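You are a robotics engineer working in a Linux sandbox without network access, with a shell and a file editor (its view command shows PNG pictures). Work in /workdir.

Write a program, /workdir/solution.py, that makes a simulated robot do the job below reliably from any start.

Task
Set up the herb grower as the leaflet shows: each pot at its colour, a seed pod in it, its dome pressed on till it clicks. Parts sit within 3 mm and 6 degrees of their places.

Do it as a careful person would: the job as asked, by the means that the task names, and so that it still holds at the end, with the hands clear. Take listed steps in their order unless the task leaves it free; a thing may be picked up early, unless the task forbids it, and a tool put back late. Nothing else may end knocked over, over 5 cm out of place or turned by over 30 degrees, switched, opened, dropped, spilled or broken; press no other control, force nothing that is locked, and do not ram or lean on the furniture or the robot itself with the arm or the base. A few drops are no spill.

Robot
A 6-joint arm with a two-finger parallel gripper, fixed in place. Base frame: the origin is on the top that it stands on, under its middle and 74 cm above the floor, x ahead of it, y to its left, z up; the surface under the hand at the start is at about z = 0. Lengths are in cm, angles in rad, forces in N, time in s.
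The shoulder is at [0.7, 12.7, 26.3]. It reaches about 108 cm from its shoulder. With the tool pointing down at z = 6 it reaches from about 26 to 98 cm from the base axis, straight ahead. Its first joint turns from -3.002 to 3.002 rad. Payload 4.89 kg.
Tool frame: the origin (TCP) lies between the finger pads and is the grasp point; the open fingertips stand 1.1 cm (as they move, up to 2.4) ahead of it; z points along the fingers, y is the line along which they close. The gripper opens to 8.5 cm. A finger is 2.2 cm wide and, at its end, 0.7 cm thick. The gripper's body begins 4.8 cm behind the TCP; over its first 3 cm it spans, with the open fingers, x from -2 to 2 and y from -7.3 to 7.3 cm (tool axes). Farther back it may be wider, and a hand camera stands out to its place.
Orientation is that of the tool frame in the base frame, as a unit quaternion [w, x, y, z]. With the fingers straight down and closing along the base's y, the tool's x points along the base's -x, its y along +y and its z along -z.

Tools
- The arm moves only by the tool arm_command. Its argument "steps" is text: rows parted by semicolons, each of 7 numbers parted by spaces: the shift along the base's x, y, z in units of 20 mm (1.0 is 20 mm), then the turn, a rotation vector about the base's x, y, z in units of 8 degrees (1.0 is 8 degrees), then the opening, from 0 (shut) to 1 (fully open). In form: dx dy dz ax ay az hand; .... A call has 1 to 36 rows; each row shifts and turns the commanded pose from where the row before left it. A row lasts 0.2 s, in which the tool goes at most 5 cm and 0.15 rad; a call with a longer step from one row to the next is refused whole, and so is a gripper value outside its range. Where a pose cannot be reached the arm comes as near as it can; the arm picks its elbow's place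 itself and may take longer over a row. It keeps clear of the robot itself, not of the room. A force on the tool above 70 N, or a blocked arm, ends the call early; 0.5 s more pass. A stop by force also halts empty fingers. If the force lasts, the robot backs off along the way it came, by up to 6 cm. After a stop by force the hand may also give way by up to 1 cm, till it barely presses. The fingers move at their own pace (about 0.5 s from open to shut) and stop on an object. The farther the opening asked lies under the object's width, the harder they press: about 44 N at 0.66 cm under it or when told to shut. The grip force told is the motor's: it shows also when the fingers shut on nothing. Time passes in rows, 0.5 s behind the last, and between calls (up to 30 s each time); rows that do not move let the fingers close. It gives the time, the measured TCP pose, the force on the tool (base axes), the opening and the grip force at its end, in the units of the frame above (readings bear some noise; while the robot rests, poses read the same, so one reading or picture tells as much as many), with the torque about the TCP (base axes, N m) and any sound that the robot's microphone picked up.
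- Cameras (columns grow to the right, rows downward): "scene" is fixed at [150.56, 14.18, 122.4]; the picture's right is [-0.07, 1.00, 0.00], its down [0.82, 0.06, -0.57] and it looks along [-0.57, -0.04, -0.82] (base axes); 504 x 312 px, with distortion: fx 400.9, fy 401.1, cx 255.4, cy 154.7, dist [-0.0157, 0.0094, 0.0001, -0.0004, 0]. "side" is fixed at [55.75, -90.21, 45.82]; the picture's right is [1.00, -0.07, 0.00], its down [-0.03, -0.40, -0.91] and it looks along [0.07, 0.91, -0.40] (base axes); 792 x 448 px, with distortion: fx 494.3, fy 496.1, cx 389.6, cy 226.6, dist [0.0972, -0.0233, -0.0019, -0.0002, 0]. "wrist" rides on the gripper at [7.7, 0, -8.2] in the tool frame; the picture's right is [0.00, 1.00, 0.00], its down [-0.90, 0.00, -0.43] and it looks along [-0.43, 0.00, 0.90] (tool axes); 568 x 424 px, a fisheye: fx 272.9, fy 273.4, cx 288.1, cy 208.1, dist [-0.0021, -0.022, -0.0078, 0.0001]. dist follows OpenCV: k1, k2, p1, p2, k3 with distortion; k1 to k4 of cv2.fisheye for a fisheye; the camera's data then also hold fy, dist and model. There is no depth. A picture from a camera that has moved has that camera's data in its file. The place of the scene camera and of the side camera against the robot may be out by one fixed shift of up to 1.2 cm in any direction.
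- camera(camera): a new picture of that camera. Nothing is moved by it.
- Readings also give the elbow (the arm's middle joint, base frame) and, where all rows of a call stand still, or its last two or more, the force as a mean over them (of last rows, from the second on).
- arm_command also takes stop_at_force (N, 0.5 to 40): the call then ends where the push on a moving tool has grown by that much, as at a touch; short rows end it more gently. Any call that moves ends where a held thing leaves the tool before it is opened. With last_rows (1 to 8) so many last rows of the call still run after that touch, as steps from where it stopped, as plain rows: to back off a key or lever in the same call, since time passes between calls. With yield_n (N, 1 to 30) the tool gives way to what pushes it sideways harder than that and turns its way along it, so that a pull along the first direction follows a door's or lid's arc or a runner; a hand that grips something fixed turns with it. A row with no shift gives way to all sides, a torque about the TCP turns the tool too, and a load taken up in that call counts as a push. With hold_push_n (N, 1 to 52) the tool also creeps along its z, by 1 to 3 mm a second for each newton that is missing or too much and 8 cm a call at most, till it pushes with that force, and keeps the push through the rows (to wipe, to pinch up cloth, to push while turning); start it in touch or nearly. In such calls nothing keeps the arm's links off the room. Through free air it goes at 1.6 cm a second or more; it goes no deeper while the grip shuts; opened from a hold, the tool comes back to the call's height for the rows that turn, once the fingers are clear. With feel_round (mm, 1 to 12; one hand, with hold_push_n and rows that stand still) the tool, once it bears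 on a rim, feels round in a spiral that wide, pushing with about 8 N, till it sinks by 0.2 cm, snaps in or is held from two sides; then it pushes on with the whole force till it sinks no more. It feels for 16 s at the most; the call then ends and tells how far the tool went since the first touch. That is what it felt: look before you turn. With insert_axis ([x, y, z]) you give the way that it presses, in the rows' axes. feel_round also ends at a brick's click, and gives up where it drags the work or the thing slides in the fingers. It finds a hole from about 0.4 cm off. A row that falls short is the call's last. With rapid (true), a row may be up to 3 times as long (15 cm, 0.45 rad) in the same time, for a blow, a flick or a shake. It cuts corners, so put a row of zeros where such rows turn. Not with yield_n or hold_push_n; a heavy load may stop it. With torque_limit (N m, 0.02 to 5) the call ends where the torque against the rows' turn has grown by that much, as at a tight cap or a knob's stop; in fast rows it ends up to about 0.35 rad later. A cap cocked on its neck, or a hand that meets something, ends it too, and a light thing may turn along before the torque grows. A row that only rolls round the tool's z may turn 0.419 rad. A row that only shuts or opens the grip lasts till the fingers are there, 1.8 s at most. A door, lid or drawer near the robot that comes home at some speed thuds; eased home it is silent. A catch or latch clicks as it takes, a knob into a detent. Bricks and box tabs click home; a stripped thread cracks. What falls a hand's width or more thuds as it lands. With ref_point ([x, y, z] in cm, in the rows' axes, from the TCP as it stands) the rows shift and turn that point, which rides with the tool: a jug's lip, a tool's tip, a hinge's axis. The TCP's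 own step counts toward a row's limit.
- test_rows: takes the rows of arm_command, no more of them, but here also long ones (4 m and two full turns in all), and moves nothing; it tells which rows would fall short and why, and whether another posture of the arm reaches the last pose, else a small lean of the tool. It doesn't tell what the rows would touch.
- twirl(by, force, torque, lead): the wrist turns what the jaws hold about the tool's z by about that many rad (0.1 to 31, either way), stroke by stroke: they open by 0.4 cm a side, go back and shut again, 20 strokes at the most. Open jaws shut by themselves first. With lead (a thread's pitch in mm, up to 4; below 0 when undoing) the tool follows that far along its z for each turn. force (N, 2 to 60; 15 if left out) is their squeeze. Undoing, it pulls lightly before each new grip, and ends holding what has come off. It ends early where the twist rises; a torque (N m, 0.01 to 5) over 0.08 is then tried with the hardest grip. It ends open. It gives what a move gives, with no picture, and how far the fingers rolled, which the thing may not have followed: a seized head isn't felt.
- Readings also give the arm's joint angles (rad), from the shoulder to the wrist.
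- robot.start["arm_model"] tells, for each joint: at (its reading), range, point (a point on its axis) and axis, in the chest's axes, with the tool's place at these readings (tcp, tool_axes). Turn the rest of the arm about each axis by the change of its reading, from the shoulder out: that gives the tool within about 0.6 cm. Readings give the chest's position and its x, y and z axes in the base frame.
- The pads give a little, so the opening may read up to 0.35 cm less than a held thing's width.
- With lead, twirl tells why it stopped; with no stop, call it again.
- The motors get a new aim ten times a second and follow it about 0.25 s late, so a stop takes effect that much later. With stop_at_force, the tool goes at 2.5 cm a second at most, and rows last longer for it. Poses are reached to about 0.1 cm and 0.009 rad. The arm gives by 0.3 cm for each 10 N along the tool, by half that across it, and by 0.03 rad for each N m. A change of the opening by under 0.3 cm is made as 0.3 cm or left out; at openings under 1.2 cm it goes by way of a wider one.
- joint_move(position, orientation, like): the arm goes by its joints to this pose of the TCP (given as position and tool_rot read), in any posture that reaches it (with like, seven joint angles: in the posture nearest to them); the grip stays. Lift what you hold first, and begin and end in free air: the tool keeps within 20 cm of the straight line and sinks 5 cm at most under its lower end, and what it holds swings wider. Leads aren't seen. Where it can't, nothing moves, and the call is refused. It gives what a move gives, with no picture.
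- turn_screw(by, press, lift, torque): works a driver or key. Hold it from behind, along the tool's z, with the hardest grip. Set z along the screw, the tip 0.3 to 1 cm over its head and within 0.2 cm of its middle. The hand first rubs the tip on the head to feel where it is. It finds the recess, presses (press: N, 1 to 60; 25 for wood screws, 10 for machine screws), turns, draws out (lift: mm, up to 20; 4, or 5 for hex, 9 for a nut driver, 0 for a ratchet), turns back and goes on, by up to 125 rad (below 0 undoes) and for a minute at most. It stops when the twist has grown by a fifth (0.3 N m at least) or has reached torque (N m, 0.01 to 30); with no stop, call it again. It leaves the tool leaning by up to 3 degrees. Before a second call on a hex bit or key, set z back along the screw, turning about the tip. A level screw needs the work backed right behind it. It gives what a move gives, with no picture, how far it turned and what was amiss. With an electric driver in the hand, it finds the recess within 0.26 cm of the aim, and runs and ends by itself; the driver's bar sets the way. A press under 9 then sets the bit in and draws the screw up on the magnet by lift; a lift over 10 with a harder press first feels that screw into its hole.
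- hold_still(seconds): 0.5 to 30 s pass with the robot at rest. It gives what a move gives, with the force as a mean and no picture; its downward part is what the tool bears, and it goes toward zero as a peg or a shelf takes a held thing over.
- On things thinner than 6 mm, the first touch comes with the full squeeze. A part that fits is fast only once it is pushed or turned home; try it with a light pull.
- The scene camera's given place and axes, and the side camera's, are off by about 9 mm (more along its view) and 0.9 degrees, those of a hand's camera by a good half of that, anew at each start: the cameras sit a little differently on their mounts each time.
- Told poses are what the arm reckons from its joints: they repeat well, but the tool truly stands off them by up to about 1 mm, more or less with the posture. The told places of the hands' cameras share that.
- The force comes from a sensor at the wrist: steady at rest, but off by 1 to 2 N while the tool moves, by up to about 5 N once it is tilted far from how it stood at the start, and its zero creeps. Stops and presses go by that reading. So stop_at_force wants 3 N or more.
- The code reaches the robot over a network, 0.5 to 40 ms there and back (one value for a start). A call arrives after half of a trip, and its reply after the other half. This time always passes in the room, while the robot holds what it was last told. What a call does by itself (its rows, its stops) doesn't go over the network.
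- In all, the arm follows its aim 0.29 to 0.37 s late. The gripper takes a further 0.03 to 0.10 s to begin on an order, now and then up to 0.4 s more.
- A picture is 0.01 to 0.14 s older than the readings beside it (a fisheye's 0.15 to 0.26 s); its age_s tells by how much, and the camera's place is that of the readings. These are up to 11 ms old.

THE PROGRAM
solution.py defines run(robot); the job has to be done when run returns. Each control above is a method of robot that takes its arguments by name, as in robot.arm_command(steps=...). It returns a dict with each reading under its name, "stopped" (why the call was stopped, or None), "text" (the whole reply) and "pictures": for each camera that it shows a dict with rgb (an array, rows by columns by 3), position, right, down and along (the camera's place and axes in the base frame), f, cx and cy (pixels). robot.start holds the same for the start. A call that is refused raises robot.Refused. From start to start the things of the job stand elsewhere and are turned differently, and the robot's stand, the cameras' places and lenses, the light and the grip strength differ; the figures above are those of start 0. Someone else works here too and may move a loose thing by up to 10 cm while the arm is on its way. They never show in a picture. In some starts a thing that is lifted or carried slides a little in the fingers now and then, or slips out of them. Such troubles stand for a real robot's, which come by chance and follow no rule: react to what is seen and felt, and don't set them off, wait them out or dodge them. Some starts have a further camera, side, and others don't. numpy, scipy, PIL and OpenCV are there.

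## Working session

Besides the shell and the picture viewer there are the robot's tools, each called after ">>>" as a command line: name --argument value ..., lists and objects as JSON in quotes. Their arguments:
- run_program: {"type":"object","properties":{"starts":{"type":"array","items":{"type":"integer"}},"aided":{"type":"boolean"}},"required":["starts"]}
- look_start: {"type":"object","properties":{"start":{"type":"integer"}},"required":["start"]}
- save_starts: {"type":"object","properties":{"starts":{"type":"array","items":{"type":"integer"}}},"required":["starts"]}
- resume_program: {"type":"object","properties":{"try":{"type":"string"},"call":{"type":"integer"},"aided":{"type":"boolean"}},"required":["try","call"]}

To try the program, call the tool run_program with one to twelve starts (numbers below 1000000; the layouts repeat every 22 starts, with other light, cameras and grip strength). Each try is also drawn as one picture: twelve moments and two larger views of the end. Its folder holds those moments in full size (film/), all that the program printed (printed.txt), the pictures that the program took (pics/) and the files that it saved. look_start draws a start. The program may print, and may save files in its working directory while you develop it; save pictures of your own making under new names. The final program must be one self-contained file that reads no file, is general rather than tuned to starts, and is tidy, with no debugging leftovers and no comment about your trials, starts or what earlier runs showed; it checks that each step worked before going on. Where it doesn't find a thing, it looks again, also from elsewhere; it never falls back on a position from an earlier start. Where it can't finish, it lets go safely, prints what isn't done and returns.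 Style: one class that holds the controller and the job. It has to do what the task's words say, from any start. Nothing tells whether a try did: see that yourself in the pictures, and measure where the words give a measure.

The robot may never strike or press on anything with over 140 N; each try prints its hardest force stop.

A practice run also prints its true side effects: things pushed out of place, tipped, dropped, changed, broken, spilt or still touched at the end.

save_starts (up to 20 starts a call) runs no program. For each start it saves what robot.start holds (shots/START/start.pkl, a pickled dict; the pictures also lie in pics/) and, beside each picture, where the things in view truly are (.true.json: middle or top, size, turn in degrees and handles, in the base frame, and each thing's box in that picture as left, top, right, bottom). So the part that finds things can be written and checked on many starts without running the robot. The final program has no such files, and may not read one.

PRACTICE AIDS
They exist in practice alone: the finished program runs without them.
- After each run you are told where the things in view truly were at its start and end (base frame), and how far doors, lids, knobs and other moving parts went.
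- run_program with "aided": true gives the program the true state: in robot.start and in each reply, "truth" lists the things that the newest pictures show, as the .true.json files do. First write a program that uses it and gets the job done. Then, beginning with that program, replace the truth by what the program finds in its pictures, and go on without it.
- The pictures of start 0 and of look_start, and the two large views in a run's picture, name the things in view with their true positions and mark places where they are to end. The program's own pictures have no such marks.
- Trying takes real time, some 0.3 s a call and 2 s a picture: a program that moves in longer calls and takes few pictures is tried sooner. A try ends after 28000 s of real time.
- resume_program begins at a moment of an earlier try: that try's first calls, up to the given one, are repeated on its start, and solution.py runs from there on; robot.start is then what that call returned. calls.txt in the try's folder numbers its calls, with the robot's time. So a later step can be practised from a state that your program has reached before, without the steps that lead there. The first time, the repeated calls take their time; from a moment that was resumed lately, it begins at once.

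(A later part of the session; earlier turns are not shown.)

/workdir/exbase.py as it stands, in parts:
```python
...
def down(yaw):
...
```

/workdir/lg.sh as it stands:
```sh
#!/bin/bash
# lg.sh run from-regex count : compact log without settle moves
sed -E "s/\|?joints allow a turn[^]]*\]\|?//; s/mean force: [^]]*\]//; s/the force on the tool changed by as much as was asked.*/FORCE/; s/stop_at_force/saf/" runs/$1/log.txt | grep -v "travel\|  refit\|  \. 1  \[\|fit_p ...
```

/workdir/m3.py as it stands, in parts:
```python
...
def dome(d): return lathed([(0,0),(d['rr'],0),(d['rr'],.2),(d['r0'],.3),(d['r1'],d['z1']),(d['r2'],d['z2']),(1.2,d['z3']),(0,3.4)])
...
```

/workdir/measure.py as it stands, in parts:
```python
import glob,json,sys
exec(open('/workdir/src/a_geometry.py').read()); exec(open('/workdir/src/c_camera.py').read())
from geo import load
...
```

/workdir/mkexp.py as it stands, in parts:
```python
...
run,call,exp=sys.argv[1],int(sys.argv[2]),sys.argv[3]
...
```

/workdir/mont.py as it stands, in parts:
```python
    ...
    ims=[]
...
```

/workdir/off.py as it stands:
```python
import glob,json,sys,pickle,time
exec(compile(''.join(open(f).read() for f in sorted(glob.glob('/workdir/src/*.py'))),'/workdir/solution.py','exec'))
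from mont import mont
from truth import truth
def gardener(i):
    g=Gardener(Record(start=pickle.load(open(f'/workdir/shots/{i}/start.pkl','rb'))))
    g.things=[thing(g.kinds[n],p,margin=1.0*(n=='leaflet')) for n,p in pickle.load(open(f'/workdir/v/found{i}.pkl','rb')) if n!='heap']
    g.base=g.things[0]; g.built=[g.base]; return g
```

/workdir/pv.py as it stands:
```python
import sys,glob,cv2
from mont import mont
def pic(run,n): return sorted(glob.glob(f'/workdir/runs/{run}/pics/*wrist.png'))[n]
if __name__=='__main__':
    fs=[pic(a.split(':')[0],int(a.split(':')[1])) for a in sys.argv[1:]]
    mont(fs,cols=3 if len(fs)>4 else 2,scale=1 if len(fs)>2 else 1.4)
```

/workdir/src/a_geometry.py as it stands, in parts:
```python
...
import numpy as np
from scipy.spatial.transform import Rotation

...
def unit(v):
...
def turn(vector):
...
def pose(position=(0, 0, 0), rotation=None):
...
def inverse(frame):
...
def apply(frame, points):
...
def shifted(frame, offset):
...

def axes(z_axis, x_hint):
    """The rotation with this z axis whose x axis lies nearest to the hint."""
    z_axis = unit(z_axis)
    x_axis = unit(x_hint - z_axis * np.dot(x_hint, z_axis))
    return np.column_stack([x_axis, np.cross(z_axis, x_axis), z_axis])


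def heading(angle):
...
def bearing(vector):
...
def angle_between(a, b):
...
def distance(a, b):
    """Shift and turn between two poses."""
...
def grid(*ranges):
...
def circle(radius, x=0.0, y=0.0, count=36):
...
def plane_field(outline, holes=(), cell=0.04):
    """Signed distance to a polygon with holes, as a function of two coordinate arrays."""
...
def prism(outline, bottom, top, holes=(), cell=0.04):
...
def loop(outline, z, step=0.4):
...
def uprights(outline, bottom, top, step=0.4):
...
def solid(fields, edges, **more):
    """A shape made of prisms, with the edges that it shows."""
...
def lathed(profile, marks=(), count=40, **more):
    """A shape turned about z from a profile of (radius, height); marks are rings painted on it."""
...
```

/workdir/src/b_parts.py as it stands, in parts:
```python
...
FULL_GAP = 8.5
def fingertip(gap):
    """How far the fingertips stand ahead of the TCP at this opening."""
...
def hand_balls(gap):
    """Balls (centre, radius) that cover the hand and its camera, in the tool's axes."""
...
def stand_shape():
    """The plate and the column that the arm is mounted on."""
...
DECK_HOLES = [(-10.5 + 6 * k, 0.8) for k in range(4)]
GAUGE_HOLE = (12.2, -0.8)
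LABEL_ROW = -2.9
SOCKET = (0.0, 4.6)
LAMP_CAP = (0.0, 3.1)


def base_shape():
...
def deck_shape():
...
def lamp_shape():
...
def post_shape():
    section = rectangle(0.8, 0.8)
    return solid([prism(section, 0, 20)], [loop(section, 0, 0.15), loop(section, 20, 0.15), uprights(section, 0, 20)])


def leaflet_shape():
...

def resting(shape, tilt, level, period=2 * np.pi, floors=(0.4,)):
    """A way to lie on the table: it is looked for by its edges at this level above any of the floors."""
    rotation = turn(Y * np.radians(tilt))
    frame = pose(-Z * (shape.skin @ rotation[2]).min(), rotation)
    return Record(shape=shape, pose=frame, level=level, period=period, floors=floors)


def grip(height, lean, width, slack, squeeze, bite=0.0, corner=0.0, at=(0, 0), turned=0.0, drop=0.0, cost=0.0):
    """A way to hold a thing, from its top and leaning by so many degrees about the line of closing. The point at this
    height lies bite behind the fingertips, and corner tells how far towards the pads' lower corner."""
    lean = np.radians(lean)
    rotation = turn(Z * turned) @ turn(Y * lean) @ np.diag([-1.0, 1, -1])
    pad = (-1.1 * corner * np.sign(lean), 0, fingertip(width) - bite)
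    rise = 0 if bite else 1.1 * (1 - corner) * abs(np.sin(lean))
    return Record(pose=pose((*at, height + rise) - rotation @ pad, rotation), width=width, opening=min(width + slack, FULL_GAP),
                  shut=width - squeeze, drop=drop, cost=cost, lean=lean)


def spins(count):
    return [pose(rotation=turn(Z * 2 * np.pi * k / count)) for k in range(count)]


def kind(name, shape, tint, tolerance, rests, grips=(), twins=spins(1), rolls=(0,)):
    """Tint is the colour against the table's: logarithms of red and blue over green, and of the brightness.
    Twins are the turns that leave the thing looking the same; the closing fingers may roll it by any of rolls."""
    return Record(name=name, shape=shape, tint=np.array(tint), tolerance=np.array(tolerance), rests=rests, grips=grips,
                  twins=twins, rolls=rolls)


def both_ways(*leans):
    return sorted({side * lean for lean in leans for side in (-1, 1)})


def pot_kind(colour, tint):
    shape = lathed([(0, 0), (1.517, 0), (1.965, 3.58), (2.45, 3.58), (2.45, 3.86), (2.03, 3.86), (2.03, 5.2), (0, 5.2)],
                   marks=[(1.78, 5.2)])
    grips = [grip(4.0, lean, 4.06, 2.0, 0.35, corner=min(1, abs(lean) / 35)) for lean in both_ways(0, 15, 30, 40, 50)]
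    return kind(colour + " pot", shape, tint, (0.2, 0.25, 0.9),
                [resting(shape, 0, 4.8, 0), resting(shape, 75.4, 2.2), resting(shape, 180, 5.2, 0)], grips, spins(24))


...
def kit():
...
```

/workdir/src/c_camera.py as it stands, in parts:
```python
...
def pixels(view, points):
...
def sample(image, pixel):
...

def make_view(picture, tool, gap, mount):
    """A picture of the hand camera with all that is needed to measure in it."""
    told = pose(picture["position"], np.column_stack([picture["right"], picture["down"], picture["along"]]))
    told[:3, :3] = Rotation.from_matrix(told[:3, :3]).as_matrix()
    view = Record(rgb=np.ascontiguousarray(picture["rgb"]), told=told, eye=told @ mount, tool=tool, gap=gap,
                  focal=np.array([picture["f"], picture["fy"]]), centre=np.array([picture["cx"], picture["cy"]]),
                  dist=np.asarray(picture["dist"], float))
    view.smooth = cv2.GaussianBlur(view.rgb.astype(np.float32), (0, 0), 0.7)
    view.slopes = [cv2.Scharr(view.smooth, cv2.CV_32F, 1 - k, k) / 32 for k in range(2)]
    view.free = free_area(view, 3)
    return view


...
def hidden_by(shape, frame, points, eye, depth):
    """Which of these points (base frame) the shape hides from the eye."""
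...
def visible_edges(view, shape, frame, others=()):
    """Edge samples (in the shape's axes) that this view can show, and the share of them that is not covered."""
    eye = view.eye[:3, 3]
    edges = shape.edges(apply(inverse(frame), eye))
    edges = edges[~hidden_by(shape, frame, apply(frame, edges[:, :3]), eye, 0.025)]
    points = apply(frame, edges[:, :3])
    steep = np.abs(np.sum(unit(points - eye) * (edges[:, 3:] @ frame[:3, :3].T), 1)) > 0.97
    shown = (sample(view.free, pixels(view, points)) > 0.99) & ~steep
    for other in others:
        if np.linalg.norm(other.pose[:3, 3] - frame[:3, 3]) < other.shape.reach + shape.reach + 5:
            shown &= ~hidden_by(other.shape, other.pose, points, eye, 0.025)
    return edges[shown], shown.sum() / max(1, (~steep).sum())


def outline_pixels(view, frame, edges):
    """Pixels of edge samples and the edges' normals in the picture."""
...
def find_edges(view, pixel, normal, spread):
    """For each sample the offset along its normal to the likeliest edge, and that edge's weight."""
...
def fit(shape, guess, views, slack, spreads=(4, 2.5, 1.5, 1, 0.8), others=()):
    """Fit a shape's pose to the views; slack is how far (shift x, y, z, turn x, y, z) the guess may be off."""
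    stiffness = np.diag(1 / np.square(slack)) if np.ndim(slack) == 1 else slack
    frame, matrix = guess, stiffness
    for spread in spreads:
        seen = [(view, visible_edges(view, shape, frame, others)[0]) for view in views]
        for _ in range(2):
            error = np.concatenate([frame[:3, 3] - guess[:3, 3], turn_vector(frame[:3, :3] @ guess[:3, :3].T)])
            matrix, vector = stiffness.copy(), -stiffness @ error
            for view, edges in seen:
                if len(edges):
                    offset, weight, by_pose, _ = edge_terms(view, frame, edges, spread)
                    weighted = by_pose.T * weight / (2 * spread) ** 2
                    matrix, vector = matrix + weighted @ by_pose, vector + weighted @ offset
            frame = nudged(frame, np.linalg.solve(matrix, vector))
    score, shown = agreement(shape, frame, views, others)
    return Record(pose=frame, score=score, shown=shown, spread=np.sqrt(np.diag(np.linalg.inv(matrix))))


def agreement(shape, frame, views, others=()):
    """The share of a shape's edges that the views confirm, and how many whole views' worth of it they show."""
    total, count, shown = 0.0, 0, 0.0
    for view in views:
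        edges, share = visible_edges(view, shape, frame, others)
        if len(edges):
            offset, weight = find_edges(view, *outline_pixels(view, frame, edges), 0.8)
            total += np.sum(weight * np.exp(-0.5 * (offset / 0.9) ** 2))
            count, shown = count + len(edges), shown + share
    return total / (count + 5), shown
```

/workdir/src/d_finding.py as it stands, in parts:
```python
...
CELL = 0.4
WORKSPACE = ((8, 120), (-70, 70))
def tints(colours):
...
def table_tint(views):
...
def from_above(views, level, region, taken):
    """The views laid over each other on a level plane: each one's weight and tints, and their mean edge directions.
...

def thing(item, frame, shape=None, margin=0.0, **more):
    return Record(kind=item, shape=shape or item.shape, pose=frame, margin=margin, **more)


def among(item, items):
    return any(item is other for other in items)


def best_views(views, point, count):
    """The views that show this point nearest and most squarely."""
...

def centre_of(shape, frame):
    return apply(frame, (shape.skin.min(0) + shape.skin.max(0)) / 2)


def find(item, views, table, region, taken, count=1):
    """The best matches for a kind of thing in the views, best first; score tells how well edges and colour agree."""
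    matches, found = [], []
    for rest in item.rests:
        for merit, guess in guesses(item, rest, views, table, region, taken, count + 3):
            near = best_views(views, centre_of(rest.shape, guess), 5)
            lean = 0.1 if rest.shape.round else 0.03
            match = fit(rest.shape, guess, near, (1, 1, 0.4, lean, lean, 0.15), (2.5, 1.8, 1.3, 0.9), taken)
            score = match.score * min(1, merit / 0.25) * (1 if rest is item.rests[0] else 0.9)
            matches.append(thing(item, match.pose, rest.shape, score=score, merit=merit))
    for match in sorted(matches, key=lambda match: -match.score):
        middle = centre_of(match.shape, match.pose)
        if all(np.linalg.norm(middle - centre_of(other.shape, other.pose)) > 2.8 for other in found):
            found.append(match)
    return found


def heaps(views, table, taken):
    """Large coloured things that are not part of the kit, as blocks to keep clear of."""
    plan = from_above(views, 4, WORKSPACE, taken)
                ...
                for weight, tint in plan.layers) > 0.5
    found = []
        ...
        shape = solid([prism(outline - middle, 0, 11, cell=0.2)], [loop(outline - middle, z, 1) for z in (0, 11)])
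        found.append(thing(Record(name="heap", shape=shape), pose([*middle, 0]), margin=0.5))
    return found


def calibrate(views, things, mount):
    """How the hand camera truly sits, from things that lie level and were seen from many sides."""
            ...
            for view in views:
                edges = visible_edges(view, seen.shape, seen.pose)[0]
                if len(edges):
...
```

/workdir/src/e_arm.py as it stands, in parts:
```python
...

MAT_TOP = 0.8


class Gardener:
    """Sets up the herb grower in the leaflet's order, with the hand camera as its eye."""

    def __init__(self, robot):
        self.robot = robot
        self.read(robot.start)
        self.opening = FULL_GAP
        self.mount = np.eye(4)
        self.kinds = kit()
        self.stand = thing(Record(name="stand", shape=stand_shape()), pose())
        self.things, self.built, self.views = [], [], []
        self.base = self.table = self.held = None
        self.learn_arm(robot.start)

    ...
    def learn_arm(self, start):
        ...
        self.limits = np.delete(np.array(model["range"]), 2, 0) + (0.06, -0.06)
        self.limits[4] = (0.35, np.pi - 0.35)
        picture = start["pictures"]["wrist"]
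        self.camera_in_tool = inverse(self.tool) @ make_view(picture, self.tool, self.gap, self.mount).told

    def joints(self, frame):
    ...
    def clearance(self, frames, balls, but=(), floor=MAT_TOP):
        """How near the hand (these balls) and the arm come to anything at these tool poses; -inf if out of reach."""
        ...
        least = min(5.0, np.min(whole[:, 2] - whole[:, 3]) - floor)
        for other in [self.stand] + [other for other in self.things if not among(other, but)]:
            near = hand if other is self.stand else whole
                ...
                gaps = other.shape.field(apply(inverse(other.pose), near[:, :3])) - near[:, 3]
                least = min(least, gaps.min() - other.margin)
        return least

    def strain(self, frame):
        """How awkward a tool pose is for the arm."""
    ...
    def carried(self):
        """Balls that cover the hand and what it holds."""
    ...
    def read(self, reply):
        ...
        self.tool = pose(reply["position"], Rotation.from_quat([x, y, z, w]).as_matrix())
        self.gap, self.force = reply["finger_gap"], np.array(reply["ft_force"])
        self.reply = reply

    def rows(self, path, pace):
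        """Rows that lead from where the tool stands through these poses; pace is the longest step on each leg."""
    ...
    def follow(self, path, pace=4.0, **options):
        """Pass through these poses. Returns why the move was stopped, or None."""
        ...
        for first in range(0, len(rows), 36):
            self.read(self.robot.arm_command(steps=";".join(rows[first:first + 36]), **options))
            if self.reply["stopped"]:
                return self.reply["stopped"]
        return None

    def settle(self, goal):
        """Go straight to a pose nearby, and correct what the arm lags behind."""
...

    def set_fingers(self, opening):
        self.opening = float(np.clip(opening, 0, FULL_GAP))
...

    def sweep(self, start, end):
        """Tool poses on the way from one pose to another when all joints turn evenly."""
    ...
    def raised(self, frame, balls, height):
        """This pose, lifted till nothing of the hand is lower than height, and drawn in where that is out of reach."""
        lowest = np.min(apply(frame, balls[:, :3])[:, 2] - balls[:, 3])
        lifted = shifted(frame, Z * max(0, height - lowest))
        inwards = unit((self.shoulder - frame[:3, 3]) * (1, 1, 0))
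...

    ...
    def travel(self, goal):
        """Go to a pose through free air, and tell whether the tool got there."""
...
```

```bash
cd /workdir && cut -d' ' -f4- runs/013_start2/log.txt | tail -44 | cut -c1-120
```

```text
zero 1 rows [0.00 0.00 0.00] -> [0.00 0.00 0.00] then [0.00 0.00 0.00] rot mrad [0.00 0.00 0.00]
zero 1 rows [0.00 0.00 0.00] -> [0.00 0.00 0.00] then [0.00 0.00 0.00] rot mrad [0.00 0.00 0.00]
zero 1 rows [0.00 0.00 0.00] -> [0.00 0.00 0.00] then [0.00 0.00 0.00] rot mrad [0.00 0.00 0.00]
x+ 1 rows [0.30 0.00 0.00] -> [0.00 0.00 0.00] then [0.00 0.00 0.00] rot mrad [0.00 0.00 0.00]
x+ 1 rows [0.30 0.00 0.00] -> [0.00 0.00 0.00] then [0.00 0.00 0.00] rot mrad [0.00 0.00 0.00]
x+ 1 rows [0.30 0.00 0.00] -> [0.90 0.10 -0.10] then [0.00 0.00 0.00] rot mrad [0.00 0.00 0.00]
x+ 1 rows [0.30 0.00 0.00] -> [0.00 0.00 0.00] then [0.00 0.00 0.00] rot mrad [0.00 0.00 0.00]
x+ 1 rows [0.30 0.00 0.00] -> [0.00 0.00 0.00] then [0.00 0.00 0.00] rot mrad [0.00 0.00 0.00]
x+ 1 rows [0.30 0.00 0.00] -> [0.00 0.00 0.00] then [0.00 0.00 0.00] rot mrad [0.00 0.00 0.00]
x- 1 rows [-0.30 0.00 0.00] -> [0.00 0.00 0.00] then [0.00 0.00 0.00] rot mrad [0.00 0.00 0.00]
x- 1 rows [-0.30 0.00 0.00] -> [0.00 0.00 0.00] then [0.00 0.00 0.00] rot mrad [0.00 0.00 0.00]
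x- 1 rows [-0.30 0.00 0.00] -> [0.00 0.00 0.00] then [0.00 0.00 0.00] rot mrad [0.00 0.00 0.00]
x- 1 rows [-0.30 0.00 0.00] -> [0.00 0.00 0.00] then [0.10 0.00 0.00] rot mrad [0.00 0.00 0.00]
x- 1 rows [-0.30 0.00 0.00] -> [-1.30 -0.30 0.00] then [0.00 0.10 0.00] rot mrad [0.00 0.00 0.00]
x- 1 rows [-0.30 0.00 0.00] -> [0.00 0.00 0.00] then [0.00 0.00 0.00] rot mrad [0.00 0.00 0.00]
y+ 1 rows [0.00 0.30 0.00] -> [0.00 0.00 0.00] then [0.00 0.00 0.00] rot mrad [0.00 0.00 0.00]
y+ 1 rows [0.00 0.30 0.00] -> [-0.20 1.00 0.00] then [0.00 -0.10 -0.10] rot mrad [0.00 0.00 0.00]
y+ 1 rows [0.00 0.30 0.00] -> [0.00 0.00 0.00] then [0.00 0.00 0.00] rot mrad [0.00 0.00 0.00]
y+ 1 rows [0.00 0.30 0.00] -> [0.00 0.00 0.00] then [0.00 0.00 0.00] rot mrad [0.00 0.00 0.00]
y+ 1 rows [0.00 0.30 0.00] -> [0.00 0.00 0.00] then [0.00 0.00 0.00] rot mrad [0.00 0.00 0.00]
y+ 1 rows [0.00 0.30 0.00] -> [-0.20 1.30 0.00] then [0.00 0.00 0.00] rot mrad [0.00 0.00 0.00]
y- 1 rows [0.00 -0.30 0.00] -> [0.00 -0.10 0.00] then [0.00 0.10 0.00] rot mrad [0.00 0.00 0.00]
y- 1 rows [0.00 -0.30 0.00] -> [0.30 -1.20 -0.10] then [0.00 0.10 0.10] rot mrad [0.00 0.00 0.00]
y- 1 rows [0.00 -0.30 0.00] -> [0.00 0.00 0.00] then [0.00 0.00 -0.10] rot mrad [0.00 0.00 0.00]
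y- 1 rows [0.00 -0.30 0.00] -> [0.00 0.00 0.00] then [0.00 0.00 0.00] rot mrad [0.00 0.00 0.00]
y- 1 rows [0.00 -0.30 0.00] -> [0.00 0.00 0.00] then [0.00 0.00 0.00] rot mrad [0.00 0.00 0.00]
y- 1 rows [0.00 -0.30 0.00] -> [0.30 -1.10 0.10] then [0.00 0.00 0.00] rot mrad [0.00 0.00 0.00]
z- 2 rows [0.00 0.00 -1.00] -> [-0.10 0.00 -1.20] then [-0.10 0.00 0.00] rot mrad [0.00 0.00 0.00]
z- 2 rows [0.00 0.00 -1.00] -> [0.00 0.10 -1.10] then [-0.10 0.00 0.00] rot mrad [0.00 0.00 0.00]
z- 2 rows [0.00 0.00 -1.00] -> [0.40 -0.10 -0.90] then [0.00 0.00 0.00] rot mrad [0.00 0.00 0.00]
z- 2 rows [0.00 0.00 -1.00] -> [-0.10 0.00 -0.90] then [0.00 0.00 0.00] rot mrad [0.00 0.00 0.00]
z- 2 rows [0.00 0.00 -1.00] -> [-0.10 0.10 -1.20] then [0.00 0.00 0.00] rot mrad [0.00 0.00 0.00]
z- 2 rows [0.00 0.00 -1.00] -> [0.10 -0.10 -1.10] then [0.00 0.00 0.10] rot mrad [0.00 0.00 0.00]
z- 2 rows [0.00 0.00 -1.00] -> [-0.10 0.00 -1.00] then [0.00 0.00 0.00] rot mrad [0.00 0.00 0.00]
z- 2 rows [0.00 0.00 -1.00] -> [0.10 0.00 -0.90] then [0.00 0.00 0.00] rot mrad [0.00 0.00 0.00]
up 1 rows [0.00 0.00 10.00] -> [-0.10 0.00 10.10] then [0.10 0.00 0.10] rot mrad [0.00 0.00 0.00]
down 10 rows [0.00 0.00 -10.00] -> [0.20 0.00 -9.90] then [0.00 0.10 0.00] rot mrad [0.00 0.00 0.00]
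up 1 rows [0.00 0.00 10.00] -> [-0.30 -0.20 9.50] then [0.10 0.00 0.00] rot mrad [0.00 0.00 0.00]
down 10 rows [0.00 0.00 -10.00] -> [0.50 0.00 -9.30] then [0.00 0.00 0.10] rot mrad [0.00 0.00 0.00]
up 1 rows [0.00 0.00 10.00] -> [-0.20 0.10 9.40] then [0.10 0.00 0.00] rot mrad [0.00 0.00 0.00]
down 10 rows [0.00 0.00 -10.00] -> [-0.10 -0.10 -9.90] then [0.00 0.00 0.00] rot mrad [0.00 0.00 0.00]
updown 11 rows [0.00 0.00 0.00] -> [0.00 -0.10 0.50] then [0.00 0.20 0.00] rot mrad [0.00 0.00 0.00]
updown 11 rows [0.00 0.00 0.00] -> [0.00 0.00 -0.50] then [0.00 0.00 0.10] rot mrad [0.00 0.00 0.00]
updown 11 rows [0.00 0.00 0.00] -> [-0.20 -0.10 0.00] then [0.00 0.00 0.10] rot mrad [0.00 0.00 0.00]
```

View /workdir/v/a.png

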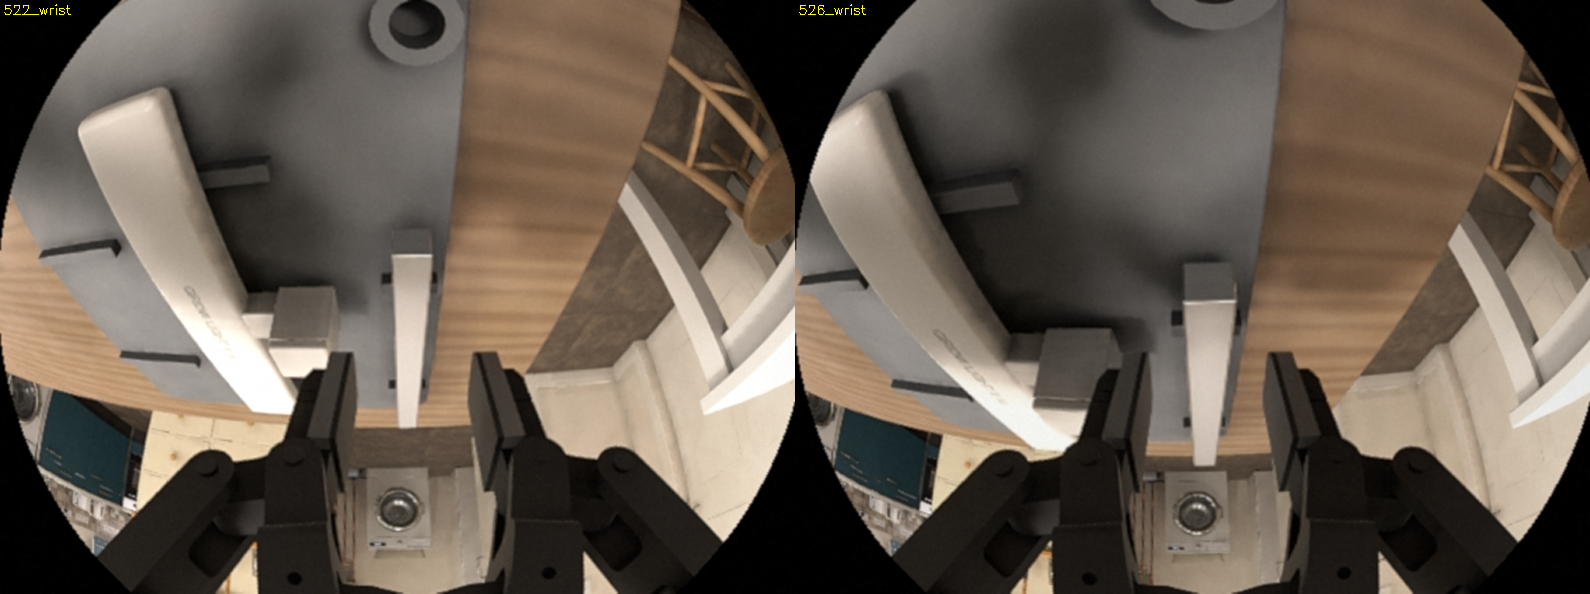

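```bash
cd /workdir
cat > ov.py <<'EOF'
"""overlay helper on logged runs"""
from off import *
import numpy as np, cv2
from pv import pic
K=kit()
def load(run): return {s['n']:s for s in pickle.load(open(f'/workdir/runs/{run}/shots.pkl','rb'))}
def view(run,s):
    rgb=cv2.imread(pic(run,s['n']))[...,::-1]; T=s['told']
    v=make_view(dict(rgb=rgb,position=T[:3,3],right=T[:3,0],down=T[:3,1],along=T[:3,2],f=s['focal'][0],fy=s['focal'][1],cx=s['centre'][0],cy=s['centre'][1],dist=s['dist']),s['tool'],s['gap'],s['mount']); v.n=s['n']; return v
def draw(v,items,box=None,k=3):
    im=cv2.resize(v.rgb[...,::-1],None,fx=k,fy=k,interpolation=cv2.INTER_CUBIC)
    for shape,P,c in items:
        e=visible_edges(v,shape,P)[0]
        for p in pixels(v,apply(P,e[:,:3])): cv2.circle(im,(int((p[0]+.5)*k),int((p[1]+.5)*k)),1,c,-1)
    if box: im=im[box[1]*k:box[3]*k,box[0]*k:box[2]*k]
    return im
def save(ims,cols=3,f='/workdir/v/a.png'):
    h=max(i.shape[0] for i in ims); w=max(i.shape[1] for i in ims); rows=-(-len(ims)//cols); o=np.zeros((rows*h,min(cols,len(ims))*w,3),np.uint8)
    for j,i in enumerate(ims): o[j//cols*h:j//cols*h+i.shape[0],j%cols*w:j%cols*w+i.shape[1]]=i
    cv2.imwrite(f,o)
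if __name__=='__main__':
    ims=[]
    for a in sys.argv[1:]:
        run,n=a.split(':'); S=load(run); s=S[int(n)]; v=view(run,s); nx=S.get(int(n)+1,s)
        items=[(K[m].shape,P,(0,255,0)) for m,P in nx['things'] if m in('deck','base')]
        h=nx['held'] or s['held']
        if h: items.append((K[h[0]].shape,s['tool']@h[1],(0,0,255)))
        ims.append(draw(v,items,(200,120,380,360)))
    save(ims)
EOF
./lg.sh 011_start3 'fit_part gauge' 20 1 220; python3 ov.py 011_start3:21 011_start3:22 011_start2:22
```

```text
 129.4 c72 >> fit_part gauge deck<50.53 3.47 6.23 tilt0.1 yaw148.0> (12.20,-0.80,-4.15) 4.95
 129.4 c72    plan gauge<82.42 36.51 0.81 tilt0.6 yaw0.0> <40.60 10.60 2.08 tilt0.1 yaw148.0> -> (plan(c-2.39 lean0 <82.34 36.47 9.85 tilt179.4 yaw-165.0>),plan(c-2.38 lean0 <82.34 36.47 9.85 tilt179.4 yaw-150.0>),plan(c
 134.1 c73     . 16  [82.22 36.50 16.87] F [0.10 -0.30 0.30] gap 4.03 0.00 
 135.2 c75    track gauge<82.44 36.58 0.79 tilt0.6 yaw0.0> (pic19) -> True TRUE[82.3, 36.6, 5.4] y-129.0 t0 err[0.09 -0.02 -0.01]
 136.5 c76     . 3  [82.41 36.54 12.79] F [0.00 -0.10 0.60] gap 4.03 0.10 
 137.5 c78    track gauge<82.46 36.60 0.73 tilt0.7 yaw0.0> (pic19,pic20) -> True TRUE[82.3, 36.6, 5.4] y-129.0 t0 err[0.10 0.00 -0.07]
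 139.7 c79     . 7 {'saf': 5} [82.30 36.61 9.75] F [0.00 0.30 0.60] gap 4.03 0.00 
 144.6 c84     . 2  [82.39 36.64 9.84] F [-0.30 0.10 2.60] gap 1.40 18.00 
 146.1 c85     . 4  [82.36 36.63 12.79] F [0.00 0.30 0.20] gap 1.40 17.20 
 150.9 c86     . 20  [40.57 10.63 17.64] F [-0.40 0.10 0.60] gap 1.40 17.10 
 151.9 c88    track_held pic21 -> True TRUE[40.5, 10.6, 13.2] y-146.0 t1 err[0.15 0.02 -0.12] in_hand<-0.08 0.00 9.13 tilt179.8 yaw-180.0>
 155.7 c93    track_held pic22 -> True TRUE[40.5, 10.6, 12.3] y-146.0 t1 err[0.19 -0.02 -0.20] in_hand<-0.14 0.01 9.27 tilt179.8 yaw-180.0>
 161.8 c98     . 31 {'saf': 6} [40.55 10.54 16.04] F [0.50 0.30 1.10] gap 1.40 17.40 stopped in row 9: FORCE
 161.8 c98   note left 4.68 stopped in row 9: FORCE
 179.1 c99     . 3 {'hold_push_n': 12, 'feel_round': 3, 'insert_axis': [0, 0, -1]} [40.70 10.65 15.86] F [-0.80 -2.60 9.40] gap 1.37 17.30 the tool went since the first touch: [0.1, 0.14, -0.17]
 179.1 c99   note left 4.50
 182.8 c100     . 15 {'saf': 20} [40.99 10.63 14.92] F [2.60 -3.40 21.90] gap 1.37 17.60 
 182.8 c100   note left 3.56
 184.9 c101     . 2  [40.99 10.62 14.92] F [-0.10 -0.10 0.80] gap 2.09 0.00 
 186.4 c102     . 4  [40.65 10.73 19.11] F [0.10 0.20 -0.30] gap 2.09 0.10 
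```

View /workdir/v/a.png

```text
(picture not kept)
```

```bash
cd /workdir && cat > t9.py <<'EOF'
from ov import *
import re
KEY={'deck':'bamboo','gauge':'water','lamp':'grow l','post':'lamp post','pod':'peat','dome':'seedling'}
for run in sys.argv[1:]:
    S=load(run)
    for l in open(f'runs/{run}/log.txt'):
        m=re.search(r' track ([a-z ]+)<([-\d.]+) ([-\d.]+).*\(pic(\d+),pic(\d+)\) -> True',l)
        if not m: continue
        name=m[1]; a,b=int(m[4]),int(m[5]); s=S[a]; xy=np.array([float(m[2]),float(m[3])])
        if name not in('dome','pod','red pot','green pot','gauge'): continue
        th=[thing(K[n],P) for n,P in s['things'] if n!='heap']
        part=min([t for t in th if t.kind.name==name],key=lambda t:np.linalg.norm(t.pose[:2,3]-xy)); oth=[t for t in th if t is not part]
        if name=='gauge': part.shape=part.kind.rests[0].shape
        ts=[t for t in s['truth'] if t['name'].startswith(KEY.get(name,name.split()[0]+' ')) and np.linalg.norm(np.array(t['centre'][:2])-xy)<2]
        if not ts: continue
        t=ts[0]; true=np.array([*t['centre'][:2],t['foot_top_z'][0]]); vs=[view(run,S[a]),view(run,S[b])]
        out=f'{run[4:]} {name:9s} z0 {part.pose[2,3]-true[2]:.2f} |'
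        sight=unit(vs[0].eye[:3,3]-part.pose[:3,3])
        for dz in(-.4,0,.4,.8):
            r=fit(part.shape,shifted(part.pose,dz*Z),vs,(.4,.4,.4,.05,.05,.05),(4,2.5,1.5,1,.8),oth); e=r.pose[:3,3]-true
            out+=' %.2f (%.2f %.2f t%.0f)'%(r.score,np.hypot(*e[:2]),e[2],np.degrees(angle_between(r.pose[:3,2],Z)))
        print(out)
EOF
python3 t9.py 011_start2 011_start3 011_start14
```

```text
start2 gauge     z0 0.05 | 0.58 (0.10 -0.24 t0) 0.57 (0.05 -0.07 t1) 0.55 (0.07 0.20 t1) 0.52 (0.12 0.44 t1)
start2 green pot z0 -0.25 | 0.61 (0.20 -0.19 t1) 0.66 (0.16 -0.02 t1) 0.66 (0.15 0.00 t1) 0.66 (0.15 0.02 t1)
start2 red pot   z0 -0.18 | 0.68 (0.11 -0.00 t1) 0.68 (0.10 0.01 t1) 0.68 (0.10 0.02 t1) 0.68 (0.10 0.04 t1)
start2 pod       z0 -0.03 | 0.67 (0.17 -0.13 t1) 0.67 (0.16 -0.06 t1) 0.65 (0.08 0.27 t1) 0.64 (0.06 0.34 t1)
start2 pod       z0 -0.04 | 0.63 (0.18 -0.17 t1) 0.65 (0.10 0.15 t1) 0.64 (0.08 0.21 t1) 0.63 (0.06 0.30 t1)
start2 pod       z0 -0.02 | 0.63 (0.11 -0.18 t0) 0.63 (0.10 -0.12 t1) 0.62 (0.02 0.21 t1) 0.61 (0.03 0.28 t1)
start2 pod       z0 -0.03 | 0.56 (0.19 -0.20 t0) 0.56 (0.13 0.04 t0) 0.55 (0.08 0.25 t1) 0.54 (0.05 0.41 t1)
start2 dome      z0 -0.42 | 0.51 (0.20 -0.64 t2) 0.55 (0.23 -0.51 t3) 0.70 (0.15 0.09 t1) 0.70 (0.14 0.11 t1)
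start2 dome      z0 -0.25 | 0.49 (0.29 -0.67 t2) 0.70 (0.04 0.04 t0) 0.70 (0.03 0.06 t0) 0.69 (0.02 0.08 t0)
start2 dome      z0 -0.36 | 0.44 (0.54 -0.55 t2) 0.45 (0.45 -0.37 t3) 0.64 (0.17 0.10 t1) 0.65 (0.15 0.13 t1)
start3 gauge     z0 0.01 | 0.60 (0.21 -0.24 t0) 0.61 (0.17 -0.11 t1) 0.58 (0.08 0.17 t1) 0.54 (0.03 0.49 t1)
start3 green pot z0 -0.36 | 0.50 (0.26 -0.45 t1) 0.62 (0.11 -0.02 t0) 0.62 (0.09 0.03 t0) 0.62 (0.08 0.06 t0)
start3 red pot   z0 -0.16 | 0.69 (0.11 -0.03 t1) 0.69 (0.10 -0.01 t1) 0.69 (0.10 0.01 t1) 0.70 (0.09 0.03 t1)
start3 pod       z0 -0.00 | 0.62 (0.13 -0.25 t0) 0.68 (0.07 0.10 t0) 0.68 (0.06 0.17 t0) 0.65 (0.05 0.28 t0)
start3 pod       z0 -0.04 | 0.72 (0.07 -0.13 t1) 0.72 (0.02 0.16 t1) 0.71 (0.04 0.23 t1) 0.71 (0.05 0.27 t1)
start3 pod       z0 -0.00 | 0.67 (0.12 -0.15 t1) 0.69 (0.02 0.17 t1) 0.68 (0.02 0.27 t1) 0.67 (0.04 0.35 t1)
start3 pod       z0 0.01 | 0.67 (0.12 -0.06 t1) 0.68 (0.09 0.18 t1) 0.68 (0.09 0.25 t1) 0.67 (0.10 0.31 t1)
start3 dome      z0 -0.35 | 0.48 (0.41 -0.64 t2) 0.54 (0.31 -0.26 t2) 0.65 (0.05 0.08 t0) 0.65 (0.04 0.12 t0)
start3 dome      z0 -0.22 | 0.58 (0.39 -0.24 t3) 0.68 (0.08 0.11 t0) 0.69 (0.06 0.14 t0) 0.69 (0.05 0.15 t0)
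start3 dome      z0 -0.30 | 0.47 (0.39 -0.71 t1) 0.54 (0.28 -0.08 t3) 0.64 (0.06 0.12 t0) 0.65 (0.05 0.14 t0)
start14 gauge     z0 0.00 | 0.58 (0.10 -0.34 t0) 0.57 (0.05 -0.14 t1) 0.55 (0.05 0.15 t1) 0.51 (0.14 0.46 t1)
start14 green pot z0 -0.07 | 0.61 (0.04 -0.06 t1) 0.62 (0.02 -0.04 t1) 0.61 (0.03 -0.01 t1) 0.62 (0.05 0.03 t1)
start14 red pot   z0 -0.08 | 0.67 (0.04 -0.07 t0) 0.67 (0.03 -0.05 t1) 0.67 (0.03 -0.02 t1) 0.67 (0.04 0.01 t0)
start14 pod       z0 -0.02 | 0.65 (0.13 -0.22 t0) 0.64 (0.04 0.10 t1) 0.62 (0.02 0.20 t1) 0.57 (0.07 0.45 t1)
start14 pod       z0 -0.02 | 0.66 (0.05 -0.06 t0) 0.65 (0.08 0.19 t1) 0.65 (0.10 0.26 t1) 0.64 (0.12 0.35 t1)
start14 pod       z0 0.07 | 0.67 (0.08 -0.20 t0) 0.66 (0.08 -0.07 t0) 0.62 (0.07 0.15 t0) 0.56 (0.06 0.34 t0)
start14 pod       z0 -0.00 | 0.61 (0.06 -0.12 t1) 0.61 (0.05 0.19 t1) 0.61 (0.08 0.30 t1) 0.60 (0.10 0.40 t1)
start14 dome      z0 -0.37 | 0.47 (0.26 -0.60 t3) 0.59 (0.02 -0.03 t0) 0.60 (0.04 0.01 t0) 0.58 (0.08 0.17 t1)
start14 dome      z0 -0.30 | 0.48 (0.11 -0.55 t5) 0.49 (0.06 -0.34 t5) 0.55 (0.04 0.34 t6) 0.57 (0.04 0.40 t6)
start14 dome      z0 -0.33 | 0.47 (0.25 -0.70 t2) 0.62 (0.12 0.01 t0) 0.62 (0.09 0.05 t0) 0.61 (0.06 0.09 t0)
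```

```bash
cd /workdir && cp -r src v/src_ctx2 && python3 - <<'EOF'
import re
p='src/b_parts.py'; s=open(p).read()
head=s[:s.index('def resting(')]
tail='''def resting(shape, tilt, level, period=2 * np.pi, floors=(0.4,)):
    """A way to lie on the table: it is looked for by its edges at this level above any of the floors."""
    rotation = turn(Y * np.radians(tilt))
    frame = pose(-Z * (shape.skin @ rotation[2]).min(), rotation)
    return Record(shape=shape, pose=frame, level=level, period=period, floors=floors)


def grip(height, lean, width, slack, squeeze, bite=0.0, corner=0.0, at=(0, 0), turned=0.0, drop=0.0, rolls=(0,),
         cost=0.0):
    """A way to hold a thing, from its top and leaning by so many degrees about the line of closing.

    The point at this height lies bite behind the fingertips, and corner tells how far towards the pads' lower corner.
    The thing is let go drop above its seat. The closing fingers may roll it by any of rolls."""
    lean = np.radians(lean)
    rotation = turn(Z * turned) @ turn(Y * lean) @ np.diag([-1.0, 1, -1])
    pad = (-1.1 * corner * np.sign(lean), 0, fingertip(width) - bite)
    rise = 0 if bite else 1.1 * (1 - corner) * abs(np.sin(lean))
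    return Record(pose=pose((*at, height + rise) - rotation @ pad, rotation), width=width, shut=width - squeeze,
                  opening=min(width + slack, FULL_GAP), drop=drop, rolls=rolls, cost=cost, lean=lean)


def spins(count):
    return [pose(rotation=turn(Z * 2 * np.pi * k / count)) for k in range(count)]


def both_ways(*leans):
    return sorted({side * lean for lean in leans for side in (-1, 1)})


def kind(name, shape, tint, tolerance, rests, count=1, depth=0.0, grips=(), moving_grips=(), margin=0.0, twins=1):
    """A kind of thing on the table.

    Tint is its colour against the table's: logarithms of red and blue over green, and of the brightness. Depth is how
    far it goes in from the rim of its seat. Moving grips serve only to lay it down elsewhere. It looks the same in so
    many twin poses about its z."""
    return Record(name=name, shape=shape, tint=np.array(tint), tolerance=np.array(tolerance), rests=rests, count=count,
                  depth=depth, grips=list(grips), moving_grips=list(moving_grips), margin=margin,
                  twins=spins(24 if shape.round else twins))


def pot_kind(colour, tint):
    shape = lathed([(0, 0), (1.517, 0), (1.965, 3.58), (2.45, 3.58), (2.45, 3.86), (2.03, 3.86), (2.03, 5.2), (0, 5.2)],
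                   marks=[(1.78, 5.2)])
    grips = [grip(4.0, lean, 4.06, 2.0, 0.35, corner=min(1, abs(lean) / 35)) for lean in both_ways(0, 15, 30, 40, 50)]
    return kind(colour + " pot", shape, tint, (0.2, 0.25, 0.9),
                [resting(shape, 0, 4.8, 0), resting(shape, 75.4, 2.2), resting(shape, 180, 5.2, 0)], 1, 3.58, grips)


def pod_kind():
    shape = lathed([(0, 0), (1.165, 0), (1.66, 5.4), (0, 5.4)], marks=[(0.37, 5.4)])
    grips = [grip(3.9, lean, 3.25, 2.0, 0.35, corner=min(1, abs(lean) / 35), drop=1.3) for lean in both_ways(0, 15, 30)]
    grips += [grip(3.0, lean, 3.25, 2.0, 0.35, corner=0.1, drop=2.2, cost=0.5) for lean in both_ways(45, 55)]
    return kind("pod", shape, (0.1, -0.04, -0.5), (0.04, 0.08, 0.4),
                [resting(shape, 0, 5.4, 0), resting(shape, 84.8, 1.5), resting(shape, 180, 5.4, 0)], 4, 4.8, grips)


def dome_kind():
    shape = lathed([(0, 0), (2.43, 0), (2.43, 0.2), (2.3, 0.3), (2.22, 2.25), (2.14, 2.77), (1.2, 3.16), (0, 3.4)])
    grips = [grip(0.9, lean, 4.52, 1.8, 0.35, corner=min(1, abs(lean) / 35)) for lean in both_ways(0, 15, 30)]
    return kind("dome", shape, (-0.19, 0.16, 0.32), (0.035, 0.06, 0.17), [resting(shape, 0, 1.2, 0)], 4, 1.3, grips)


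def gauge_kind():
    head = [(0.7, 4.95), (1.1, 4.95), (1.1, 5.47), (0.7, 5.47), (0.7, 9.2), (0, 9.2)]
    shape = lathed([(0, 0), (0.7, 0)] + head, count=24)
    in_cup = lathed([(0, 0), (1.27, 0), (1.27, 1.9), (0.7, 1.9)] + head, count=24)
    grips = [grip(6.2, lean, 1.4, 2.6, 0.35, corner=min(0.7, abs(lean) / 50)) for lean in both_ways(0, 15, 30, 40, 50)]
    return kind("gauge", shape, (-0.11, 0.15, 0.2), (0.1, 0.1, 0.3),
                [resting(in_cup, 0, 5.3, 0, (MAT_TOP,)), resting(shape, 85.4, 1.0)], 1, 4.95, grips)


def deck_kind():
    """The deck is held by the web between two of its holes."""
    shape = deck_shape()
    grips = [grip(height, lean, 2.66, 2.6, 0.8, at=(x, 0.8), turned=side * np.pi / 2,
                  cost=abs(x + 1.5) / 3 + abs(lean) / 10 + 3 * height)
             for x in (-1.5, 4.5, -7.5) for side in (-1, 1) for lean in both_ways(0, 12, 24) for height in (-0.3, 0.15)]
    return kind("deck", shape, (-0.04, -0.1, 0.2), (0.1, 0.1, 0.25), [resting(shape, 0, 0.8, floors=(1.6, 0.3))], 1, 0.8,
                grips)


def post_kind():
    """The post is fitted with the hand aslant and the camera below, where it sees the foot and the socket."""
    shape = post_shape()
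    grips = [grip(10, -45, 1.6, 2.0, 0.9, bite=-0.15), grip(12, -52, 1.6, 2.0, 0.9, bite=-0.1, cost=0.3)]
    moving = [grip(height, lean, 1.6, 2.0, 0.9, bite=0.62 - 1.1 * abs(np.cos(np.radians(lean))),
                   rolls=both_ways(0, 0.15, 0.3, 0.45), cost=abs(height - 10) / 6)
              for height in (5.5, 8, 10, 14) for lean in both_ways(55, 90, 110, 125, 140)]
    return kind("post", shape, (-0.12, 0.14, 0.25), (0.08, 0.1, 0.2), [resting(shape, 90, 1.4, np.pi, (1.6, 0.3))], 1,
                SOCKET_DEPTH, grips, moving, twins=4)


def lamp_kind():
    shape = lamp_shape()
    grips = [grip(2.2, lean, 2.76, 2.0, 0.9, bite=1.3, at=LAMP_CAP, turned=side * np.pi / 2)
             for side in (-1, 1) for lean in both_ways(0, 12, 24, 36, 48)]
    return kind("lamp", shape, (-0.2, 0.2, 0.5), (0.08, 0.1, 0.2), [resting(shape, 0, 1.2, floors=(1.6, 0.3))], 1,
                CAP_DEPTH, grips)


def kit():
    """All that is looked for on the table, the large things first."""
    base, leaflet = base_shape(), leaflet_shape()
    kinds = [kind("base", base, (-0.41, 0.11, 0.1), (0.14, 0.1, 0.6), [resting(base, 0, 7, floors=(0,))]), deck_kind(),
             kind("leaflet", leaflet, (-0.15, 0.15, 0.3), (0.1, 0.1, 0.35), [resting(leaflet, 0, 0.4, floors=(0,))],
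                  margin=1.0),
             lamp_kind(), post_kind(), gauge_kind(),
             pot_kind("green", (-0.66, -0.39, -0.5)), pot_kind("purple", (0.28, 0.76, -0.3)),
             pot_kind("yellow", (0.04, -0.62, -0.3)), pot_kind("red", (0.7, 0.04, -0.5)), pod_kind(), dome_kind()]
    return {item.name: item for item in kinds}

'''
head=head.replace('''SOCKET = (0.0, 4.6)
LAMP_CAP = (0.0, 3.1)
''','''SOCKET, SOCKET_DEPTH = (0.0, 4.6), 3.5
LAMP_CAP, CAP_DEPTH = (0.0, 3.1), 3.0
POST_LENGTH, DOME_HEIGHT = 20.0, 3.4
MAT_TOP = 0.8
''')
head=head.replace('''    return solid([prism(section, 0, 20)], [loop(section, 0, 0.15), loop(section, 20, 0.15), uprights(section, 0, 20)])''',
'''    return solid([prism(section, 0, POST_LENGTH)],
                 [loop(section, 0, 0.15), loop(section, POST_LENGTH, 0.15), uprights(section, 0, POST_LENGTH)])''')
open(p,'w').write(head+tail)

p='src/a_geometry.py'; s=open(p).read()
s=s.replace('''from scipy.spatial.transform''','''from scipy.optimize import linear_sum_assignment
from scipy.spatial.transform''')
s=s.replace('''def axes(z_axis''','''def backed(tool, length):
    return shifted(tool, -length * tool[:3, 2])


def swung(frame, pivot, vector):
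    """This pose, turned about a point."""
    return pose(pivot, turn(vector)) @ pose(-pivot) @ frame


def axes(z_axis''')
s=s.rstrip('\n')+'''


def excerpt(shape, point, radius):
    """A shape with only those of its edges that lie near a point."""
    def edges(eye):
        every = shape.edges(eye)
        return every[np.linalg.norm(every[:, :3] - point, axis=1) < radius]
    return Record(**{**vars(shape), "edges": edges})


def centre_of(shape, frame):
    return apply(frame, (shape.skin.min(0) + shape.skin.max(0)) / 2)


def lowest(shape, frame):
    return apply(frame, shape.skin)[:, 2].min()

'''
open(p,'w').write(s)

p='src/c_camera.py'; s=open(p).read()
s=s.replace('''def make_view(picture, tool, gap, mount):
    """A picture of the hand camera with all that is needed to measure in it."""
    told = pose(picture["position"], np.column_stack([picture["right"], picture["down"], picture["along"]]))
    told[:3, :3] = Rotation.from_matrix(told[:3, :3]).as_matrix()
''','''def told_pose(picture):
    rotation = Rotation.from_matrix(np.column_stack([picture["right"], picture["down"], picture["along"]]))
    return pose(picture["position"], rotation.as_matrix())


def make_view(picture, tool, gap, mount):
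    """A picture of the hand camera with all that is needed to measure in it."""
    told = told_pose(picture)
''')
s=s.replace('''    frame, matrix = guess, stiffness
''','''    frame = guess
''').replace('''    score, shown = agreement(shape, frame, views, others)
    return Record(pose=frame, score=score, shown=shown, spread=np.sqrt(np.diag(np.linalg.inv(matrix))))
''','''    return Record(pose=frame, score=agreement(shape, frame, views, others))


def best_fit(shape, guesses, views, slack, spreads=(4, 2.5, 1.5, 1, 0.8), others=()):
    """The best of the fits from several guesses; the first is kept unless another is clearly better."""
    first, *rest = [fit(shape, guess, views, slack, spreads, others) for guess in guesses]
    return max([first] + [match for match in rest if match.score > first.score + 0.05], key=lambda match: match.score)
''')
s=s[:s.index('def agreement(')]+'''def agreement(shape, frame, views, others=()):
    """The share of a shape's edges that the views confirm."""
    total, count = 0.0, 0
    for view in views:
        edges = visible_edges(view, shape, frame, others)
        if len(edges):
            offset, weight = find_edges(view, *outline_pixels(view, frame, edges), 0.8)
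            total, count = total + np.sum(weight * np.exp(-0.5 * (offset / 0.9) ** 2)), count + len(edges)
    return total / (count + 5)

'''
s=s.replace('''"""Edge samples (in the shape's axes) that this view can show, and the share of them that is not covered."""''','''"""Edge samples (in the shape's axes) that this view can show."""''')
s=s.replace("    return edges[shown], shown.sum() / max(1, (~steep).sum())","    return edges[shown]").replace("visible_edges(view, shape, frame, others)[0]","visible_edges(view, shape, frame, others)")
open(p,'w').write(s)

p='src/d_finding.py'; s=open(p).read()
s=s.replace("visible_edges(view, seen.shape, seen.pose)[0]","visible_edges(view, seen.shape, seen.pose)")
s=s.replace('''def centre_of(shape, frame):
    return apply(frame, (shape.skin.min(0) + shape.skin.max(0)) / 2)


''','')
s=s.replace('''def thing(item, frame, shape=None, margin=0.0, **more):
    return Record(kind=item, shape=shape or item.shape, pose=frame, margin=margin, **more)
''','''def thing(item, frame, shape=None, score=1.0):
    return Record(kind=item, shape=shape or item.shape, pose=frame, score=score)


def obstacle(name, shape, frame, margin):
    return thing(Record(name=name, shape=shape, margin=margin), frame)
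''')
s=s.replace('''def among(item, items):
    return any(item is other for other in items)
''','''def without(items, unwanted):
    return [item for item in items if not any(item is other for other in unwanted)]
''')
s=s.replace("matches.append(thing(item, match.pose, rest.shape, score=score, merit=merit))","matches.append(thing(item, match.pose, rest.shape, score))")
s=s.replace('''found.append(thing(Record(name="heap", shape=shape), pose([*middle, 0]), margin=0.5))''','''found.append(obstacle("heap", shape, pose([*middle, 0]), 0.5))''')
s=s.replace('''def calibrate(''','''def bare_spots(views, outline, taken):
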